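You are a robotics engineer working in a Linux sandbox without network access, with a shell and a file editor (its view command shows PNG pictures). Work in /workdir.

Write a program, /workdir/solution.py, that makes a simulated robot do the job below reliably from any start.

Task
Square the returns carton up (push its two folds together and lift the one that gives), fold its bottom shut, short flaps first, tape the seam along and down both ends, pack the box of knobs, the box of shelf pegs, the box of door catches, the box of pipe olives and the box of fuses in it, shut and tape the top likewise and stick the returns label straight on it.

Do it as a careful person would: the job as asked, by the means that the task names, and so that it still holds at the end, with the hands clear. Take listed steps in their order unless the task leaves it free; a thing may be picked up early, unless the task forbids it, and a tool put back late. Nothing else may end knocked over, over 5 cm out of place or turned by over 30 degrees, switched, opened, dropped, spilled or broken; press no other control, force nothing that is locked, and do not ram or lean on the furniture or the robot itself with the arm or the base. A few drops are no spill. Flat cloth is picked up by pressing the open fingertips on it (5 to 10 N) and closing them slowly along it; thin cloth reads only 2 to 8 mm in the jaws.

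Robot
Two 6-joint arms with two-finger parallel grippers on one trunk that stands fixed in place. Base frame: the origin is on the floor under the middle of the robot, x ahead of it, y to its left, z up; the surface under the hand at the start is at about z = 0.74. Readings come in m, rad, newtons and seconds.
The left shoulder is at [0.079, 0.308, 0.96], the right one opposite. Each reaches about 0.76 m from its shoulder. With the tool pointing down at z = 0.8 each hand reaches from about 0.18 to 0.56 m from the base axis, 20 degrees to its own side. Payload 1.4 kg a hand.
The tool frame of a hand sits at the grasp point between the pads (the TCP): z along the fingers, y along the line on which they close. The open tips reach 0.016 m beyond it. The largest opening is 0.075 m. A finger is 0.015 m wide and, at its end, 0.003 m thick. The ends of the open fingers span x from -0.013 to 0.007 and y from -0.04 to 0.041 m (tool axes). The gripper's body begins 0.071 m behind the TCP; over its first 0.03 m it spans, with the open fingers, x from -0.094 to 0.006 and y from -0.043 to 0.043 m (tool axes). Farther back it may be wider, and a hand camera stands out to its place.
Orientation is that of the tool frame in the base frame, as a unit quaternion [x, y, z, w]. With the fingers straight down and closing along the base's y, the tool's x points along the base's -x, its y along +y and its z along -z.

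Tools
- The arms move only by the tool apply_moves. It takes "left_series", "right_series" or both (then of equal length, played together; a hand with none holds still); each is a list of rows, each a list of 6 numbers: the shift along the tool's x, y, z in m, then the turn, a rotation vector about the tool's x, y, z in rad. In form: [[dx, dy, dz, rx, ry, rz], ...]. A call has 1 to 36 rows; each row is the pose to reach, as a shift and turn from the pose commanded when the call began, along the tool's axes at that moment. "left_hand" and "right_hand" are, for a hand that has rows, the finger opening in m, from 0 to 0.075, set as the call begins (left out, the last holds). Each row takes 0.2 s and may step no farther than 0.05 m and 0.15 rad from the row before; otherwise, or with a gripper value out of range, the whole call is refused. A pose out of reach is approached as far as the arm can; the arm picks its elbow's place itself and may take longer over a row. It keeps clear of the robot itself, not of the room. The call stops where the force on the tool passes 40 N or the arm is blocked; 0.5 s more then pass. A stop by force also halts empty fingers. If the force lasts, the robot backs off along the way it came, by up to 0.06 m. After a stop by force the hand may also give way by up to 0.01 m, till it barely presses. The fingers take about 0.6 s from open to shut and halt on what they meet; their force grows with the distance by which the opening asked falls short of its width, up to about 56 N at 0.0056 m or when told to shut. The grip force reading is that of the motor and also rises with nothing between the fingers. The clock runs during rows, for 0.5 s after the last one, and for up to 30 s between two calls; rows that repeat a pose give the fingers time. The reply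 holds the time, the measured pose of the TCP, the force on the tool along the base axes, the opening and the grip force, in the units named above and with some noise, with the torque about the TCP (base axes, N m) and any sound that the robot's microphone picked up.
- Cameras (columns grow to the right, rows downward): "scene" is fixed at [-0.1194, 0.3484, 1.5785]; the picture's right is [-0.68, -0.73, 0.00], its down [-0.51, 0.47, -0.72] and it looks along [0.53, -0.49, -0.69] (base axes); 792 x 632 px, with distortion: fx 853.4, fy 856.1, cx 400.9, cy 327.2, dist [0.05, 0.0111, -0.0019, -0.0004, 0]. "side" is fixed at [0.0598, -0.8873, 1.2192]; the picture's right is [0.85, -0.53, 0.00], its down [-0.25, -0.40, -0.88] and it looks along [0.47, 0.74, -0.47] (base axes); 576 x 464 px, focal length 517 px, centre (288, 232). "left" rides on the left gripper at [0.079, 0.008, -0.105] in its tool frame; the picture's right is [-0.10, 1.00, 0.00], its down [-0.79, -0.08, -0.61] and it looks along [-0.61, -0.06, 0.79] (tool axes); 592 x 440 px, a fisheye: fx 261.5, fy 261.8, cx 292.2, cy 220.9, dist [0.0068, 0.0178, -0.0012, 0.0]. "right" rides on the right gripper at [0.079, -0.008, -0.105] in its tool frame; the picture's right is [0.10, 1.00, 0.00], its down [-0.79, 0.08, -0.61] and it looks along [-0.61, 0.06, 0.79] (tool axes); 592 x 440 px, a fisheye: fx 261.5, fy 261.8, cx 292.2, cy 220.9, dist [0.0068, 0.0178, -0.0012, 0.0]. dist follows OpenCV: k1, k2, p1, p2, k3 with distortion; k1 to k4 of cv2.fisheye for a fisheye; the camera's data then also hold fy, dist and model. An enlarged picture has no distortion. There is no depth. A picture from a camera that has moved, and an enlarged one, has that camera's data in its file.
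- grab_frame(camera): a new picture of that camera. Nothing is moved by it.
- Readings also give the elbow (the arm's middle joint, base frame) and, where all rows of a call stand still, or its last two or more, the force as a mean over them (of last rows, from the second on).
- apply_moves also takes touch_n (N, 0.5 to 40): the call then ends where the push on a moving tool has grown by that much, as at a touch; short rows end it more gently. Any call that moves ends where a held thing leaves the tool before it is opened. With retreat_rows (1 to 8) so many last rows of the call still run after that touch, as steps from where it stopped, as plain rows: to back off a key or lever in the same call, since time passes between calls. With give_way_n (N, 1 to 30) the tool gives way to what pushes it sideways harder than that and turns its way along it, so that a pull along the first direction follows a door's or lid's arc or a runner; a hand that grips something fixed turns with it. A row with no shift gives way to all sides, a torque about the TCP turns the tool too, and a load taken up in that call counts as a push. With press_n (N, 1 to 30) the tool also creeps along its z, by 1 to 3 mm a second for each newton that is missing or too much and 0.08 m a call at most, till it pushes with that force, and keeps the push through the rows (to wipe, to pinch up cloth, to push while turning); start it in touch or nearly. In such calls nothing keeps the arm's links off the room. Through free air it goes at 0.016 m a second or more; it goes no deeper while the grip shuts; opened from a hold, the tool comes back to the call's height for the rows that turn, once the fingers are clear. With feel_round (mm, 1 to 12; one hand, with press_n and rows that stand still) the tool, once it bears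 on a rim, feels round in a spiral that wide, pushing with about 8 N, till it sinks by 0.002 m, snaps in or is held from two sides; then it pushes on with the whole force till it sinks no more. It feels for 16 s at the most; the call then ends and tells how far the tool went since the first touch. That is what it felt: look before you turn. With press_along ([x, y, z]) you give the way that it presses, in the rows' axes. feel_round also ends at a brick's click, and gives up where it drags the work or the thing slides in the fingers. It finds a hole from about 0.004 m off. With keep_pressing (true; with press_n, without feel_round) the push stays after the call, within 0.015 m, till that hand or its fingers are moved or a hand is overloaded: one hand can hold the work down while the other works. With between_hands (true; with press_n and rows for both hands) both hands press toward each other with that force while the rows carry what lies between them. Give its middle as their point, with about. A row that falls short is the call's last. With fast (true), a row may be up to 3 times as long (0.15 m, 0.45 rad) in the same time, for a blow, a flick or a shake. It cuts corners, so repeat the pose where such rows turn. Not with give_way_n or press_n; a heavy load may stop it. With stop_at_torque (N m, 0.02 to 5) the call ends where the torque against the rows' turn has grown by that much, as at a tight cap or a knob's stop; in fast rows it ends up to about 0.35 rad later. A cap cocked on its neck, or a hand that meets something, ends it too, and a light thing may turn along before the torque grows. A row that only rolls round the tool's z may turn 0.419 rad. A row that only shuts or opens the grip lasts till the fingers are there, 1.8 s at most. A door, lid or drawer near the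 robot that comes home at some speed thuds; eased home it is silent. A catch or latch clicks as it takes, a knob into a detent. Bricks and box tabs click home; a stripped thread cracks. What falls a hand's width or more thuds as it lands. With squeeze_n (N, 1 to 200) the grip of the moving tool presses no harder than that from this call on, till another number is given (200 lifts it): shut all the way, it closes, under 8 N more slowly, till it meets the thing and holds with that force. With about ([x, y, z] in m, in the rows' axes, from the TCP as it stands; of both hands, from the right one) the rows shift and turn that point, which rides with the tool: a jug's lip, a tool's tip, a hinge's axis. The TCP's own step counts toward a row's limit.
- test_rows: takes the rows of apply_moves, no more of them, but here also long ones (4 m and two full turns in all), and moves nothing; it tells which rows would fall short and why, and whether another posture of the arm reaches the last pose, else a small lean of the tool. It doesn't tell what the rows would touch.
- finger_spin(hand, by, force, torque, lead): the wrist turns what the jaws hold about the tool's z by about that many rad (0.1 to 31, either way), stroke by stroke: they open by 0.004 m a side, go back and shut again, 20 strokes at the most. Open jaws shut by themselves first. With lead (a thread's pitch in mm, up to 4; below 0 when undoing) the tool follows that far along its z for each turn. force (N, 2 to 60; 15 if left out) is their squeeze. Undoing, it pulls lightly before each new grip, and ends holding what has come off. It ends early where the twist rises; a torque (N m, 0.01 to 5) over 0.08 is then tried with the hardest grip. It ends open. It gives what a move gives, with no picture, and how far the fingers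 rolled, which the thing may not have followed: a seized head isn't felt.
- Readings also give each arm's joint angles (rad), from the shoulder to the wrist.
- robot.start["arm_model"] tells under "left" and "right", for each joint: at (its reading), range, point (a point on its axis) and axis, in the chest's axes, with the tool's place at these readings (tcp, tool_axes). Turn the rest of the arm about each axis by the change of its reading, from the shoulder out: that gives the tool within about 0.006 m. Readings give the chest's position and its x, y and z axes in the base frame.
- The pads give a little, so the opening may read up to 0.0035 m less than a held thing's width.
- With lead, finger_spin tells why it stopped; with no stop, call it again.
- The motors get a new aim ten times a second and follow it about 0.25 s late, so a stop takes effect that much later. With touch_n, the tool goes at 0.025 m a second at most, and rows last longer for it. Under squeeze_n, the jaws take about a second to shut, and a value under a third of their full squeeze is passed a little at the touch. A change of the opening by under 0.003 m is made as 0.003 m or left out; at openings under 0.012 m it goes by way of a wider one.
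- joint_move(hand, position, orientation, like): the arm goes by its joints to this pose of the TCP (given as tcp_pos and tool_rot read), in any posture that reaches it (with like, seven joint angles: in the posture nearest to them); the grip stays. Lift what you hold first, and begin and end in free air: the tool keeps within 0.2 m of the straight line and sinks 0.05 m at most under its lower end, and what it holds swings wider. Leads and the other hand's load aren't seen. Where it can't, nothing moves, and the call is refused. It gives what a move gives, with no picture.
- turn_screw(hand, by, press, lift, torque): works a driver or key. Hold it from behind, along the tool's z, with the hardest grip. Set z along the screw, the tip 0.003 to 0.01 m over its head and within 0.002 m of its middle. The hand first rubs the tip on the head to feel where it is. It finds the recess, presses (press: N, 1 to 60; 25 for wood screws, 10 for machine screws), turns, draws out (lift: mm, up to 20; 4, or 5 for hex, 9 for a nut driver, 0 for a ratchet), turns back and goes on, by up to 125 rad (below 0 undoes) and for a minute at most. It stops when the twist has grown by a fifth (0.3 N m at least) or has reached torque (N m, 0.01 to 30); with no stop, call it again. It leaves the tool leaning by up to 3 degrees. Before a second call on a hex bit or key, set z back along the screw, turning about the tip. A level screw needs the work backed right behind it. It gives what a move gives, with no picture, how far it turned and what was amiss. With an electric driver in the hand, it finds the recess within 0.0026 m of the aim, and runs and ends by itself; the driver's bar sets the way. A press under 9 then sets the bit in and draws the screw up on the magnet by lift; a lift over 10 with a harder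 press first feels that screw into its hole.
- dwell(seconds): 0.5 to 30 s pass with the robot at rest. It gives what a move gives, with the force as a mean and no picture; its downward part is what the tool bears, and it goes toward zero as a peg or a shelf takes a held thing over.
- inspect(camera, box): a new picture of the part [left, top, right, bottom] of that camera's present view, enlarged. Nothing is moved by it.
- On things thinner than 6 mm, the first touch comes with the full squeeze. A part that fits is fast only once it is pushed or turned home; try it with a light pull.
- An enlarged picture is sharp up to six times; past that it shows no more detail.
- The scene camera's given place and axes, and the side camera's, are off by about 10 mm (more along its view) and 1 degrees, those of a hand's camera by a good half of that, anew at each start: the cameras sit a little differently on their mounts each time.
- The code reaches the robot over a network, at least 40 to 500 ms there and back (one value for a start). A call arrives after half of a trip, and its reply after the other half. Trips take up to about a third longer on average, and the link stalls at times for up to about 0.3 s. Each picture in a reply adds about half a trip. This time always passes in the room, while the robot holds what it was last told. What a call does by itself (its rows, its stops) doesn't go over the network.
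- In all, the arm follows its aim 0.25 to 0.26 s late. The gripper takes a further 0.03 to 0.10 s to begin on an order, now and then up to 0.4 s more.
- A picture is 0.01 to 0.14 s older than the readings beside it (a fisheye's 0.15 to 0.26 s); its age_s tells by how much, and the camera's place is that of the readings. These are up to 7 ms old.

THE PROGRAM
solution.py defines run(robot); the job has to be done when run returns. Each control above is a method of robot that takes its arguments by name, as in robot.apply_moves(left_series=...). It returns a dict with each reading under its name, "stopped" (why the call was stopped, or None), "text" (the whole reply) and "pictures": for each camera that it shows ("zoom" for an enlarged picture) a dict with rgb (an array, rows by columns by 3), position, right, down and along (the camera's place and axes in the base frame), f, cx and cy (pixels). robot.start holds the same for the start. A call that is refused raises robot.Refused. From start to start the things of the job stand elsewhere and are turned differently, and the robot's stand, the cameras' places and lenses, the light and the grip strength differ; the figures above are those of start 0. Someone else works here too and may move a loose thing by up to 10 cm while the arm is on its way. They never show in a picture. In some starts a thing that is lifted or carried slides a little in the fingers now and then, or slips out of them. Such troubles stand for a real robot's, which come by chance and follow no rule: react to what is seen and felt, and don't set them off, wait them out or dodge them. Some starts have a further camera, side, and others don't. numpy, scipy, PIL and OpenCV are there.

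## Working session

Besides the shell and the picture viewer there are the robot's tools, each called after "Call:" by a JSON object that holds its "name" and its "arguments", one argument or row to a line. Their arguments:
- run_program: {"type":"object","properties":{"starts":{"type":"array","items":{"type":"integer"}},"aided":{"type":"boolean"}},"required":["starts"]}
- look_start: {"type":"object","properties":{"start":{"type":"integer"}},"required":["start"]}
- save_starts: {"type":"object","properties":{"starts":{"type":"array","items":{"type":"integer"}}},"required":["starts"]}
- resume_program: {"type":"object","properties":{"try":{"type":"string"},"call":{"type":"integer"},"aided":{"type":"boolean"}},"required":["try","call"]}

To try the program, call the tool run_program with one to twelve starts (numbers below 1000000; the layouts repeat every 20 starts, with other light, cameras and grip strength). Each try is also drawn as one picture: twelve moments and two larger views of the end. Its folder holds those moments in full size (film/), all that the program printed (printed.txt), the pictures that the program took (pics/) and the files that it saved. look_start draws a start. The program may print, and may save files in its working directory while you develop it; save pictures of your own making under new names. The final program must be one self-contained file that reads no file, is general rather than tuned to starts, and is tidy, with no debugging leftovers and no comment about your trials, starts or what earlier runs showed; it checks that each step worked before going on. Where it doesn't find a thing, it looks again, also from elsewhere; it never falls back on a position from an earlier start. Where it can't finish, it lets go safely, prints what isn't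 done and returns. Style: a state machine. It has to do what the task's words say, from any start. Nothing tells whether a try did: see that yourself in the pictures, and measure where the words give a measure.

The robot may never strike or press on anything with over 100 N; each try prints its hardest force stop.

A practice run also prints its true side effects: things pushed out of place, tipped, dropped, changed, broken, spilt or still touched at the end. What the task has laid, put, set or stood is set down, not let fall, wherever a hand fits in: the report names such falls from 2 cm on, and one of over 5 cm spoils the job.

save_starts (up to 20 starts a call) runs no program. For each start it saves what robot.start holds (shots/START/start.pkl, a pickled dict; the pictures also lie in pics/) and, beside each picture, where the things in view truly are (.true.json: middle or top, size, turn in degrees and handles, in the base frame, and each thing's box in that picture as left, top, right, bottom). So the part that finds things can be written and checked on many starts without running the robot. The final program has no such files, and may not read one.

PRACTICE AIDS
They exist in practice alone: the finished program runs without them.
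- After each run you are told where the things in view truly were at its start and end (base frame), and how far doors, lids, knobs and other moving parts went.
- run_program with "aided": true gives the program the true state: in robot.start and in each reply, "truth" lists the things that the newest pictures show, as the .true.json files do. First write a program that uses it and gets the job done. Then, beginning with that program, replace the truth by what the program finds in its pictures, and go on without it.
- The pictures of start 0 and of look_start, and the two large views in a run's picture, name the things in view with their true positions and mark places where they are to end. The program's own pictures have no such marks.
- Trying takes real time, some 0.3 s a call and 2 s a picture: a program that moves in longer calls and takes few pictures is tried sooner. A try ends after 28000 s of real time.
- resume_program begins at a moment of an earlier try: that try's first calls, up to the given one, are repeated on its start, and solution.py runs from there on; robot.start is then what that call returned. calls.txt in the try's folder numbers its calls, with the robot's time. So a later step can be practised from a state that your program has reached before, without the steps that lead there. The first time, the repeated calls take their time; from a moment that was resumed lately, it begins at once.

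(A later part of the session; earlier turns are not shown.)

```bash
cd /workdir; ls src bak tmp | head -120; ps aux | grep mock | head
```

```text
bak:
exp_1500
solution_077.py
solution_089.py
src_062
src_063
src_065
src_066
src_068
src_073
src_075
src_077
src_081
src_088
src_089
src_1500
src_1600
src_1730
src_1850
src_2000
src_2100
src_2240

src:
a_geom.py
b_room.py
c_motion.py
d_things.py
e_sight.py
f_eyes.py
g_bench.py
h_survey.py
i_boxes.py
j_carton.py
k_tape.py
l_label.py
m_job.py
z_dev.py

tmp:
a.png
a.txt
agg.py
allmock.out
allmock.txt
allmock2.out
allmock3.out
b.png
b.txt
c.png
c1.py
c2.py
c3.py
c4.py
cal2.pkl
cal_fits.pkl
coll.py
d1.py
dbg.py
dev_a.py
e.py
e1.py
e2.py
e3.py
e4.py
e5.py
e6.py
e7.py
e8.py
e9.py
e90.py
e91.py
e92.py
e93.py
e_tow.py
ed1.py
ed2.py
ed3.py
ed4.py
ed5.py
ed6.py
ed7.py
ends.py
errors.pkl
f1.py
f2.py
f3.py
f4.py
f5.py
f7.py
fake.py
fake_start5
fl.py
fr.pkl
g.py
g1.py
g1a.txt
g6.py
g7.py
g8.py
g8a.txt
g8b.txt
g9.py
guns.pkl
k1.py
keep
l1.py
lay.py
lb1.py
m.txt
m1.txt
mix1.txt
mix2a.txt
mix2b.txt
mkguns.py
mock
mock_2
o.py
o1.txt
o2.txt
agent     9927  0.0  0.0   4320  2644 ?        S    14:06   0:00 grep mock
```

```bash
cd /workdir; diff -ru bak/src_089 src | head -400
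```

```text
diff -ru bak/src_089/i_boxes.py src/i_boxes.py
--- bak/src_089/i_boxes.py	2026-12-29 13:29:29.868123750 +0000
+++ src/i_boxes.py	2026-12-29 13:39:14.736789619 +0000
@@ -90,33 +90,46 @@
         self.pick(hand, name, grip, opening, skew)
         self.put(hand, place, opening)
 
-    def sweep(self, name):
-        """Pushes a box that neither hand can take toward one of the shoulders, with the flat of the closed fingers."""
-        box, plans = self.things[name], []
-        turn, lean, side, far = (v[:, 0] for v in choices(rad(np.arange(-30, 31, 5)), rad([45, 52, 59, 65, 70]), (1, -1), (0.03, 0.06, 0.09)))
-        for hand in HANDS:
+    def plan_towing(self, name):
+        """The best way to draw a box nearer to a shoulder, as a hand, its poses and the box's new place.
+        The box may nudge the carton on its way."""
+        box, plans = self.things[name], [(-1, None, None, None)]
+        way, far = (v[:, 0] for v in choices(rad(np.arange(0, 360, 15)), (0.025, 0.04, 0.06, 0.085)))
+        pulls = times(far, heading(way))
+        places = shifted(box.T, pulls)
+        nudged = [(T, half - 0.014 * (half > 0.02)) for T, half in self.room["carton"]]
+        now, midway, there = (self.room_at(box, T, [name, "carton"], nudged) for T in (box.T[None], between(box.T, places, 0.5), places))
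+        free = np.minimum(midway, there) > min(now[0] - 0.002, 0.008)
+        pulls, places = pulls[free], places[free]
+        worth = (np.minimum(there, 0.035) - 0.4 * far)[free] + 0.03 * (self.ranks(name, places) > 0)
+        turn, lean, roll = (v[:, 0] for v in choices(rad(np.arange(-30, 31, 10)), rad(np.arange(30, 76, 5)), rad([0, 90, -90])))
+        for hand in HANDS * bool(len(places)):
+            gain = norm(origin(box.T) - SHOULDER[hand]) - norm(origin(places) - SHOULDER[hand])
             yaw = yaw_of(origin(box.T) - SHOULDER[hand]) + turn
-            push = times(side, heading(yaw + SHUT))
-            places = shifted(box.T @ pose(R=rot(Z, wrap(yaw - yaw_of(axis(box.T, 0)), SHUT))), times(far, push))
-            R, ahead = axes(aimed(yaw, lean)[..., 2], x=push), 0.008 * heading(yaw) + (0.017 - box.size[2] / 2) * Z
-            start, end = (tip_at(origin(T) + ahead - times(np.abs(along(inv(T), push)) @ box.size / 2 + off, push), R)
-                          for T, off in ((box.T, 0.02), (places, 0.007)))
-            poses = np.stack([raised(start, 0.055), start, end, raised(shifted(end, -0.015 * push), 0.055)], 1)
-            room = self.rate(hand, poses, but=("table", name), touched=self.room["table"])
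-            free = (self.room_at(box, places, [name]) > 0.015) & (self.room_at(box, between(box.T, places, 0.5), [name]) > 0.008)
-            gain = np.subtract(*(np.min([norm(origin(T) - shoulder) for shoulder in SHOULDER.values()], 0) for T in (box.T, places)))
-            score = np.where(free & (room > 0.002) & (gain > 0.003), gain + 2 * np.minimum(room, 0.008) + self.whim(len(room)), -1)
-            plans.append((score.max(), hand, poses[np.argmax(score)], places[np.argmax(score)]))
-        _, hand, poses, place = plans[best(np.array([plan[0] for plan in plans]), f"reach the {name}")]
-        note("  sweep", name, hand, origin(box.T).round(3), origin(place).round(3), axis(poses[0], 2).round(2))  # DEV
+            starts = tip_at(origin(box.T) + box.size[2] / 2 * Z + 0.009 * heading(yaw), aimed(yaw, lean, roll))
+            ease = np.minimum(self.rate(hand, starts[:, None], but=[name]), 0.025) - 0.003 * np.abs(turn) + self.whim(len(turn))
+            for start in starts[np.argsort(-ease)[:12]]:
+                ends = shifted(start, pulls)
+                poses = np.stack(np.broadcast_arrays(raised(start, 0.035), start, ends, raised(ends, 0.05)), 1)
+                room = self.rate(hand, poses, but=[name])
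+                score = np.where((room > 0.002) & (gain > 0.003), 1 + worth + gain + 2 * np.minimum(room, 0.025) + 3 * self.whim(len(room)), -1)
+                plans.append((score.max(), hand, poses[np.argmax(score)], places[np.argmax(score)]))
+        return plans[best(np.array([plan[0] for plan in plans]), f"reach the {name}")][1:]
+
+    def tow(self, name):
+        """Draws a box that neither hand can take along the table, by a fingertip pressed on its top."""
+        box, (hand, poses, place) = self.things[name], self.plan_towing(name)
+        note("  tow", name, hand, origin(box.T).round(3), origin(place).round(3), axis(poses[0], 2).round(2), axis(poses[0], 0).round(2))  # DEV
         self.approach(hand, poses, 0)
         if not self.confirm(name, hand):
             raise Moved(f"the {name} isn't where it was thought to be")
-        poses = shifted(poses, origin(self.things[name].T) - origin(box.T))
-        self.move({hand: poses[:2]}, speed=0.07)
+        _, start, end, _ = shifted(poses, origin(self.things[name].T) - origin(box.T))
+        self.move({hand: raised(start, 0.012)})
         self.settle(hand)
-        self.move({hand: poses[2]}, speed=0.04, hold=1)
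-        self.move({hand: poses[3]}, hold=1)
+        self.move({hand: raised(start, -0.006)}, speed=0.04)
+        self.move({hand: Path(start, -3 * Z)}, speed=0.04, hold=1)
+        self.move({hand: Path(end, 1.5 * unit(origin(end) - origin(start)) - 3 * Z)}, speed=0.05, hold=1)
+        self.move({hand: raised(self.arms[hand].now, vec(0, 0.05))})
         self.enter(name, box.placed(place))
         self.confirm(name, hand)
 
@@ -144,7 +157,7 @@
             else:
                 far = [name for name in stuck if name in waiting and self.out_of_reach(name)]
                 if far:
-                    self.sweep(far[0])
+                    self.tow(far[0])
                 stuck, zone = waiting, zone + [block(self.things[name].T, 0.28, 0.28, 0.2) for name in waiting]
         raise Trouble(f"there is no way to move the {waiting[0]} aside")
 
@@ -197,7 +210,7 @@
         else:
             self.make_room([block(self.things[name].T, 0.28, 0.28, 0.2)], self.carton, [name])
             if self.out_of_reach(name):
-                self.sweep(name)
+                self.tow(name)
 
     def sink(self, T):
         """Lowers the right hand to a pose, and tells how far it stays above it."""
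diff -ru bak/src_089/j_carton.py src/j_carton.py
--- bak/src_089/j_carton.py	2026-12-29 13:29:29.868329310 +0000
+++ src/j_carton.py	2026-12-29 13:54:54.395559151 +0000
@@ -5,6 +5,7 @@
 # ----------------------------------------------------------------------------
 BOTTOM_SITES = (0.425, 0.47), (-0.15, -0.11), (-50, -48)
 TOP_SITES = (0.46, 0.48), (-0.155, -0.145), (-52, -46)
+FLAT_SITES = (0.39, 0.48), (-0.26, -0.15), rad([-96, -78])
 FOLD_PUSH, HARD_PUSH, CLASP = 13, 27, 8.5
 SHIFT_AT = 66
 END = LENGTH / 2 + BOARD
@@ -91,9 +92,13 @@
         note("site", origin(site).round(3), deg(yaw_of(axis(site, 0))).round(), cost.min().round(3))  # DEV
         return site
 
+    def footing(self):
+        """A frame on the table, under the middle of the wall that the carton lies on."""
+        return level(self.carton.wall(3) @ pose(R=rot(X, -SHUT)), TABLE)
+
     def keep_out(self):
         """Where no box may lie while the carton is squared, stood up and turned over."""
-        wall = level(self.carton.wall(3) @ pose(R=rot(X, -SHUT)), TABLE)
+        wall = self.footing()
         way = between(wall @ pose((0.03, 0.03, 0)), self.bottom_site, np.linspace(0.3, 1, 4))
         return [block(wall @ pose((-LENGTH / 2 - 0.02, 0, 0)), 0.05, 0.07, 0.2), *(block(T, 0.26, 0.19, 0.2) for T in way),
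                 block(wall @ pose((LENGTH / 2 + WIDTH + 0.03, -0.05, 0)), 0.1, 0.25, 0.2),
@@ -101,7 +106,8 @@
                 block(self.bottom_site @ pose((0.15, 0, 0)), 0.2, 0.2, 0.2)]
 
     def plan_squaring(self):
-        """How far the carton is shifted, how far off the folds the fingers come down, how they lean and where they bear."""
+        """How well the arms can square the carton, how far it is shifted meanwhile, how far off the folds
+        the fingers come down, how they lean and where they bear."""
         carton, others = self.carton, self.blocks((*FIXTURES, "carton"))
         u = axis(carton.T, 0)
         shifts = np.arange(0, 0.13, 0.02)
@@ -111,7 +117,7 @@
                             for T, half in bent.blocks()[6:9]])
         room = off_blocks(P + times(shifts, u)[:, None], others).min(1)
         shift = shifts[np.argmax(np.minimum(room, 0.02) - 0.01 * np.abs(shifts - 0.02))]
-        left_lean, left_out, right_out, place, off = choices((15, 23, 31, 39), (0.1, 0.3, 0.5), (0.1, 0.25, 0.4, 0.55),
+        left_lean, left_out, right_out, place, off = choices((15, 23, 31, 39), (0.1, 0.3, 0.5, 0.7), (0.1, 0.25, 0.4, 0.55, 0.7),
                                                              (0, -0.025, 0.025), (0.014, 0.007))
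         angle = np.array([2, 21, 45, SHIFT_AT, SHIFT_AT, 85, 105, 105, 137])
         moved = shift * vec(0, 0, 0, 0, 1, 1, 1, 1, 1) - vec(0, 0, 0, 0.008, 0.01, 0.02, 0.03, 0, 0)
@@ -125,14 +131,62 @@
             scores.append(self.rate(hand, poses, but=("table", "carton"), gripped=self.room["table"],
                                     wrench=np.hstack([push, 0 * push])))
         cost = 0.0004 * (left_lean - 15) + 0.004 * (left_out + right_out) + 0.08 * np.abs(place) - 0.3 * off
-        k = best(np.minimum(np.min(scores, 0), 0.012) - cost[:, 0] + self.whim(len(cost)) + 0.008, "square the carton")
-        note("  squaring", shift, off[k], left_lean[k], left_out[k], right_out[k], place[k], scores[0][k].round(3), scores[1][k].round(3))  # DEV
-        return shift, off[k, 0], [v[k, 0] for v in (left_lean, left_out, right_out, place)]
+        cost += 0.008 * (np.maximum(left_out, right_out) > 0.6)
+        score = np.minimum(np.min(scores, 0), 0.012) - cost[:, 0] + self.whim(len(cost))
+        k = int(np.argmax(score))
+        note("  squaring", score[k].round(4), shift, off[k], left_lean[k], left_out[k], right_out[k], place[k], scores[0][k].round(3), scores[1][k].round(3))  # DEV
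+        return score[k], shift, off[k, 0], [v[k, 0] for v in (left_lean, left_out, right_out, place)]
+
+    def better_footing(self):
+        """Where to take a flat carton that lies badly for the arms, or None."""
+        here, fixed = self.footing(), self.blocks((*FIXTURES, "carton", *BOXES))
+        if origin(here)[0] > 0.355 and self.plan_squaring()[0] > 0.002:
+            return None
+        steps = np.hstack(choices(*[np.linspace(-0.12, 0.12, 13)] * 2, rad(np.arange(-30, 31, 6))))
+        there, weights = steps + (*origin(here)[:2], yaw_of(axis(here, 0))), (1, 1, 0.25)
+        places, outline = lying(there[:, 0], there[:, 1], TABLE, there[:, 2]), at(inv(here), spread(self.carton.blocks()))
+        now, midway, room = (off_blocks(at(T[:, None], outline), fixed).min(1) for T in (here[None], between(here, places, 0.5), places))
+        cost = (np.abs(there - np.clip(there, *np.transpose(FLAT_SITES))) + 0.3 * np.abs(steps)) @ weights
+        free = (np.minimum(midway, room) > min(now[0] - 0.002, 0.015)) & (there[:, 0] > min(self.table[0][0] + 0.1, origin(here)[0] - 0.001))
+        k = int(np.argmin(np.where(free, cost, 1)))
+        return places[k] if np.abs(steps[k]) @ weights > 0.015 else None
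+
+    def tow_carton(self, goal):
+        """Slides the flat carton to another footing, under two fingertips that press on it."""
+        def tips(hand):
+            return tip_at(at(between(self.footing(), goal, np.linspace(0, 1, 6)), (spots[hand][0], 0, 0.011)), spots[hand][1])
+
+        start, spots, other = self.footing(), {}, None
+        way = between(start, goal, np.linspace(0, 1, 4))
+        self.make_room([(T @ inv(start) @ B, half + 0.008) for T in way[1:] for B, half in self.carton.blocks()], open_carton(self.top_site))
+        for hand, places in (("left", (-0.08, -0.04)), ("right", (0.12, 0.17, 0.22))):
+            place, turn, lean, roll = choices(places, rad([-20, 0, 20]), rad(np.arange(15, 66, 10)), rad([0, 90, -90]))
+            points = at(way, vec(place, 0, 0.011))
+            R = aimed(yaw_of(points[:, :1] - SHOULDER[hand]) + turn, lean, roll)
+            poses = tip_at(points, R)
+            room = self.rate(hand, chained(poses, raised(poses[:, [0, -1]], 0.05)), but=["carton"], other=other)
+            k = best(np.where(room > 0.002, 0.1 + np.minimum(room, 0.008) - 0.003 * lean[:, 0] + 0.02 * np.abs(place[:, 0]), -1), "tow the carton")
+            spots[hand], other = (place[k, 0], R[k, 0]), self.swept(hand, poses[k])
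+        note("  tow carton", origin(start).round(3), deg(yaw_of(axis(start, 0))).round(), origin(goal).round(3), deg(yaw_of(axis(goal, 0))).round(), [(p, R[:, 2].round(2), R[:, 0].round(2)) for p, R in spots.values()])  # DEV
+        self.travel({hand: raised(tips(hand)[0], 0.05) for hand in HANDS}, dict.fromkeys(HANDS, 0))
+        self.confirm_carton()
+        ways = {hand: tips(hand) for hand in HANDS}
+        self.move({hand: raised(poses[0], vec(0.012, -0.005)) for hand, poses in ways.items()}, speed=0.05)
+        self.move({hand: Path(poses[0], -4 * Z) for hand, poses in ways.items()}, speed=0.04, hold=1)
+        self.move({hand: Path(poses[1:], 1.5 * unit(origin(poses[-1]) - origin(poses[0]) + 1e-6) - 4 * Z) for hand, poses in ways.items()},
+                  speed=0.04, hold=1)
+        self.move({hand: raised(arm.now, vec(0, 0.05)) for hand, arm in self.arms.items()})
+        self.eyes.expect(self.carton.placed(goal @ inv(self.footing()) @ self.carton.T), carton_doubt(0.015, 0.08))
+        self.stand_back()
+        self.watch(sure=0.8)
+        if gap(start, self.footing())[0] + 0.25 * gap(start, self.footing())[1] < 0.01:
+            raise Trouble("the carton hasn't come along")
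 
     def open_out(self):
         """Pushes the flat carton's folds together, lifts the right one, and bends the corners well past square.
         Half open, the carton is shifted to where it has room for that."""
-        shift, off, style = self.plan_squaring()
+        score, shift, off, style = self.plan_squaring()
+        best(np.array([score + 0.008]), "square the carton")
 
         def fingers(angle, force=0.0, moved=0.0, hands=HANDS, **more):
             found = fold_fingers(carton, np.atleast_1d(angle).astype(float), moved, *style, force, **more)
@@ -199,6 +253,10 @@
                 *(carton.placed(level(carton.T, TABLE) @ pose(R=rot(X, k * SHUT))).grounded() for k in rolls)]
 
     def square(self):
+        goal = self.better_footing() if self.carton.corner < rad(10) and self.tries[self.state] % 4 < 2 else None
+        if goal is not None:
+            self.tow_carton(goal)
+            return State.CLEAR
         if self.carton.corner < rad(78):
             self.open_out()
             self.stand_back()
diff -ru bak/src_089/l_label.py src/l_label.py
--- bak/src_089/l_label.py	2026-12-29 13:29:29.867965280 +0000
+++ src/l_label.py	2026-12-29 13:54:54.396519891 +0000
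@@ -18,13 +18,13 @@
 
     def plan_label(self):
         """The left hand's grip on the label, the long flap that it goes on, and the right hand's tool axes."""
-        pitch, skew, face, side = choices(rad([12, 16, 20, 25]), rad(np.arange(-30, 31, 10)), (1, -1), (1, -1))
+        pitch, skew, face, side = choices(rad([12, 16, 20, 25]), rad(np.arange(-50, 41, 10)), (1, -1), (1, -1))
         taking = self.things[LABEL].T @ label_grip(pitch, skew, face)
         laying = raised(self.label_place(side) @ label_grip(pitch, skew, face, vec(CARRIED, LAID)), vec(0.08, 0.006))
         room = np.minimum(self.rate("left", chained(backed(taking, 0.045), taking, raised(taking, 0.1)), 0.03, [LABEL],
                                     touched=self.room[LABEL][1:]),
                           self.rate("left", chained(laying, backed(laying[:, 1:], 0.05)), 0.012, ["carton"], touched=self.carton.blocks()))
-        cost = 0.01 * np.abs(pitch - rad(15)) + 0.012 * np.abs(skew)
+        cost = 0.01 * np.abs(pitch - rad(15)) + 0.012 * np.abs(skew) + 0.02 * np.maximum(np.abs(skew) - rad(30), 0)
         k = best(np.where(room > -0.002, np.minimum(room, 0.008) - cost[:, 0] + 0.1 + self.whim(len(cost)), -1), "carry the label")
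         yaw, lean, roll = choices(rad(np.arange(-60, 140, 20)), rad(np.arange(10, 51, 10)), rad(np.arange(-180, 180, 30)))
         dabs = tip_at(at(self.label_place(side[k, 0]), vec((0.036, 0.036, -0.04), 0, (0, 0.04, 0))), aimed(yaw, lean, roll))
```

```bash
cd /workdir; cat tmp/mix2?.txt | awk '/^[0-9]+ /{n=$1} /While/{m=$0} /gave up/{print n,m}'; cat tmp/mix2?.txt | grep -c '^[0-9]'; cat allmock.sh; cat tmp/e_tow.py; cat src/z_dev.py; cat mk.sh
```

```text
141 While trying to make room for the carton: there is no way to move the fuses aside.
152 While trying to peel the label off: the arms can't carry the label.
154 While trying to square the carton up: the arms can't square the carton.
161 While trying to tape the bottom: the arms can't tape the carton where it stands.
164 While trying to peel the label off: the arms can't carry the label.
172 While trying to peel the label off: the arms can't carry the label.
174 While trying to peel the label off: the arms can't carry the label.
185 While trying to peel the label off: the arms can't carry the label.
188 While trying to peel the label off: the arms can't carry the label.
192 While trying to peel the label off: the arms can't carry the label.
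201 While trying to square the carton up: the arms can't square the carton.
202 While trying to peel the label off: the arms can't carry the label.
205 While trying to peel the label off: the arms can't carry the label.
211 While trying to tape the top: the arms can't tape the carton where it stands.
214 While trying to square the carton up: the arms can't square the carton.
234 While trying to square the carton up: the arms can't square the carton.
250 While trying to peel the label off: the arms can't carry the label.
140
#!/bin/bash
cd /workdir; export OMP_NUM_THREADS=1 OPENBLAS_NUM_THREADS=1
(python3 mock.py $(seq 0 9) > tmp/s_a.txt 2>&1 & python3 mock.py $(seq 10 19) > tmp/s_b.txt 2>&1; wait); cat tmp/s_a.txt tmp/s_b.txt | grep -v "^Not done" | cut -c1-200
def tow_try(self, name, hand, leans, rolls, ahead, force, aside=0):
    box, arm = self.things[name], self.arms[hand]
    turn, lean, roll = (v[:, 0] for v in choices(rad(np.arange(-30, 31, 10)), rad(leans), rad(rolls)))
    out = yaw_of(origin(box.T) - SHOULDER[hand]); d = heading(out); pull = -0.04 * heading(out + rad(aside))
    a = ahead if ahead != "edge" else 1 / np.max(np.abs(along(inv(box.T), d)) / (box.size / 2)) + 0.008
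    start = tip_at(origin(box.T) + box.size[2] / 2 * Z + a * d - (0.005 * Z if ahead == "edge" else 0), aimed(out + turn, lean, roll))
    poses = np.stack([raised(start, 0.035), start, shifted(start, pull)], 1)
    room = self.rate(hand, poses, but=[name]); k = int(np.argmax(np.minimum(room, 0.012) - 0.002 * np.abs(turn)))
    note("TOW", name, hand, "lean", deg(lean[k]), "roll", deg(roll[k]), "turn", deg(turn[k]), ahead, force, "pull", pull.round(3), "room", room[k].round(3), "free", self.room_at(box, shifted(box.T, pull)[None], [name]).round(3))
    if room[k] < 0.002: return
    self.approach(hand, poses[k], 0)
    self.confirm(name, hand)
    before = self.things[name].T
    _, start, end = shifted(poses[k], origin(before) - origin(box.T))
    self.move({hand: raised(start, 0.015)})
    self.settle(hand)
    self.move({hand: raised(start, -0.003)}, speed=0.04)
    self.move({hand: Path(chained(start, start, end), times(vec(0, 0.6 * force, 0.6 * force), unit(pull)) - force * Z)}, speed=0.05, hold=1)
    self.move({hand: raised(arm.now, vec(0, 0.05))})
    self.enter(name, self.things[name].placed(shifted(before, 0.5 * pull)))
    self.confirm(name, hand)
    note("MOVED", (origin(self.things[name].T) - origin(before)).round(3), deg(gap(before, self.things[name].T)[1]).round())
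def EXPERIMENT(self):
    self.survey()
    v = dev_start() // 20 % 3
    plan = [[("pipe olives", "right", [50, 55], [90, -90], 0.0, 3), ("fuses", "right", [45, 50], [90, -90], 0.0, 5), ("pipe olives", "right", [45], [90, -90], "edge", 3)],
            [("pipe olives", "right", [45, 50, 55], [0], 0.0, 3), ("fuses", "right", [40, 45], [0], 0.0, 5), ("pipe olives", "right", [60, 65], [90, -90], 0.0, 2)],
            [("pipe olives", "right", [50, 55, 60], [135, -135, 180], 0.0, 3), ("fuses", "right", [35, 40], [90, -90], 0.0, 2), ("pipe olives", "right", [45, 50], [90, -90], 0.0, 3, 50)]][v]
    for p in plan:
        try: tow_try(self, *p)
        except Trouble as t: note("!!!", t); self.back_off()


# ---- development only -------------------------------------------------------
np.set_printoptions(suppress=True, linewidth=200)
def dev_start():
    m = re.search(r"start(\d+)", os.getcwd()); return int(m.group(1)) if m else -1
def plain(o):
    if isinstance(o, enum.Enum): return ("@enum", o.name)
    if isinstance(o, dict): return ("@dict", [(plain(k), plain(v)) for k, v in o.items()])
    if isinstance(o, (list, tuple)): return ("@list" if isinstance(o, list) else "@tuple", [plain(v) for v in o])
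    if globals().get(type(o).__name__) is type(o) and type(o).__name__ != "Rotation":
        return ("@obj", type(o).__name__, {k: plain(v) for k, v in o.__dict__.items() if k not in ("robot", "mishaps", "motion", "tone", "rgb", "views_seen", "reply", "last", "truth") and not (k == "arms" and isinstance(o, Eyes))})
    return o
def unplain(o):
    if not isinstance(o, tuple): return o
    if o[0] == "@enum": return State[o[1].replace("LABEL", "PEEL")]
    if o[0] == "@dict": return {unplain(k): unplain(v) for k, v in o[1]}
    if o[0] == "@obj":
        x = object.__new__(globals()[o[1]]); x.__dict__.update({k: unplain(v) for k, v in o[2].items()}); return x
    return (list if o[0] == "@list" else tuple)(unplain(v) for v in o[1])
def dev_truth(self):
    T = getattr(self.eyes, "truth", {})
    c = T.get("returns carton")
    if not c: return ""
    return f" TRUE {c['centre']} yaw {c['yaw']} tilt {c['tilt']} " + " ".join("".join(w[0] for w in n.split()[2:]) + f"={t['now']:.0f}" for n, t in T.items() if "now" in t and "carton" in n and abs(t["now"]) > 3)
def show(self, label, views, fit):
    if fit is None: return note(f"  see {label}: nothing")
    t = fit.thing
    s = f"  see {label} [{self.calls()}] {'+'.join(v.camera[:2] for v in views)} share {fit.share:.2f} m {fit.merit:.2f} n {fit.count} " + "/".join(f"{(m > 0.3).mean():.2f}" if len(m) else "-" for m in fit.met)
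    if isinstance(t, Carton):
        s += f" p {origin(t.T).round(3)} wall {origin(t.wall(3)).round(3)} yaw {deg(yaw_of(axis(t.T, 0))):.1f} up {axis(t.T, 2)[2]:.2f} corner {deg(t.corner):.0f} flaps {[round(deg(t.flaps[1, k])) for k in range(4)]}" + ("" if label in ("learn", "flat") else dev_truth(self))
    else:
        s += f" p {at(t.T, GUN_MIDDLE if isinstance(t, Gun) else NOWHERE).round(3)} yaw {deg(yaw_of(axis(t.T, 0))):.1f}"
        for n, k in getattr(self.eyes, "truth", {}).items():
            if n.split()[-1] in label.split() and "carton" not in n: s += f" TRUE {k.get('centre')} {k.get('yaw')} {k.get('tilt')}"
    note(s)
    os.makedirs("see", exist_ok=True)
    name = f"see/{self.calls():04d}_{len(os.listdir('see')):03d}_{label.split(' shown')[0].replace(' ', '_')}"
    shown = [v for v in views if True][-4:] if len(views) != len(fit.cameras) else views
    ims = []
    for v in views[:16]:
        match = [T for T in fit.cameras if gap(T, v.T)[0] < 0.06 and gap(T, v.T)[1] < 0.25]
        if not match: continue
        T0, v.T = v.T, min(match, key=lambda T: gap(T, v.T)[0] + gap(T, v.T)[1])
        im = v.rgb.copy(); O = Outline(v, t, self.screens("carton") if isinstance(t, Carton) else (), spacing=6)
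        for p, k in zip(O.uv, O.met()): cv2.circle(im, tuple((p * 16).astype(int)), 18, (0, 255, 0) if k > 0.3 else (255, 0, 255), -1, cv2.LINE_AA, 4)
        v.T = T0
        ims.append(cv2.resize(im, (528, 420), interpolation=cv2.INTER_AREA))
    if ims: cv2.imwrite(name + ".jpg", np.hstack(ims[:4])[:, :, ::-1])
    if len(views) <= 4:
        with open(name + ".pkl", "wb") as f:
            pickle.dump({"job": plain(self), "views": plain(views), "fit": plain(t), "images": [cv2.imencode(".jpg", v.rgb, [cv2.IMWRITE_JPEG_QUALITY, 97, cv2.IMWRITE_JPEG_SAMPLING_FACTOR, cv2.IMWRITE_JPEG_SAMPLING_FACTOR_444])[1] for v in views]}, f)
def checkpoint(self):
    t = getattr(self, "reply", self.robot.start)["time_s"]
    note(f"=== {self.state.name} call {self.calls()} t={t:.1f} real {time.time() - T_REAL:.0f}")
    with open(f"cp_{self.calls():04d}_{self.state.name}.pkl", "wb") as f: pickle.dump({"t": t, "call": self.calls(), "job": plain(self)}, f)
    return self.state.name in STOP
def dump(self, views):
    with open("survey.pkl", "wb") as f:
        pickle.dump({"job": plain(self), "views": plain(views), "images": [cv2.imencode(".jpg", v.rgb, [cv2.IMWRITE_JPEG_QUALITY, 97, cv2.IMWRITE_JPEG_SAMPLING_FACTOR, cv2.IMWRITE_JPEG_SAMPLING_FACTOR_444])[1] for v in views]}, f)
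    if DUMP_ONLY: raise SystemExit
Job.show, Job.checkpoint, Job.dump = show, checkpoint, dump
T_REAL = time.time()
def revive(data, robot):
    job = unplain(data); job.robot = robot; job.__dict__.setdefault("taped", None); job.__dict__.setdefault("missed", []); job.mishaps = Trouble, robot.Refused, ValueError, LookupError; job.eyes.motion, job.eyes.arms = job, job.arms
    return job
def run(robot):
    import traceback
    robot.no_side = dev_start() // 20 % 2 == 1 and NO_SIDE
    job = None
    if robot.start["time_s"] > 0:
        found = []
        for f in glob.glob(f"/workdir/runs/{RESUME}*_start{dev_start()}/cp_*.pkl"):
            call = int(os.path.basename(f).split("_")[1])
            try: t = [float(l.split()[1]) for l in open(os.path.dirname(f) + "/calls.txt") if l.split()[0] == str(call)]
            except OSError: continue
            if t and abs(t[0] - robot.start["time_s"]) < 2.5: found.append(f)
        f = max(found); d = pickle.load(open(f, "rb"))
        job = revive(d["job"], robot); job.base = d["call"]; job.tries = dict.fromkeys(State, 0); note("resumed", f)
    else: job = Job(robot)
    try: (EXPERIMENT or Job.run)(job)
    except SystemExit: pass
    except Exception: note("!!! CRASH", traceback.format_exc()); raise
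STOP, NO_SIDE, EXPERIMENT, RESUME, DUMP_ONLY = (), True, None, "", False
#!/bin/bash
# mk.sh ['python lines to append']  -> solution.py = library + dev helpers + settings
cd /workdir; cat src/*.py > solution.py; printf '%s\n' "$@" >> solution.py; python3 -m py_compile solution.py
```

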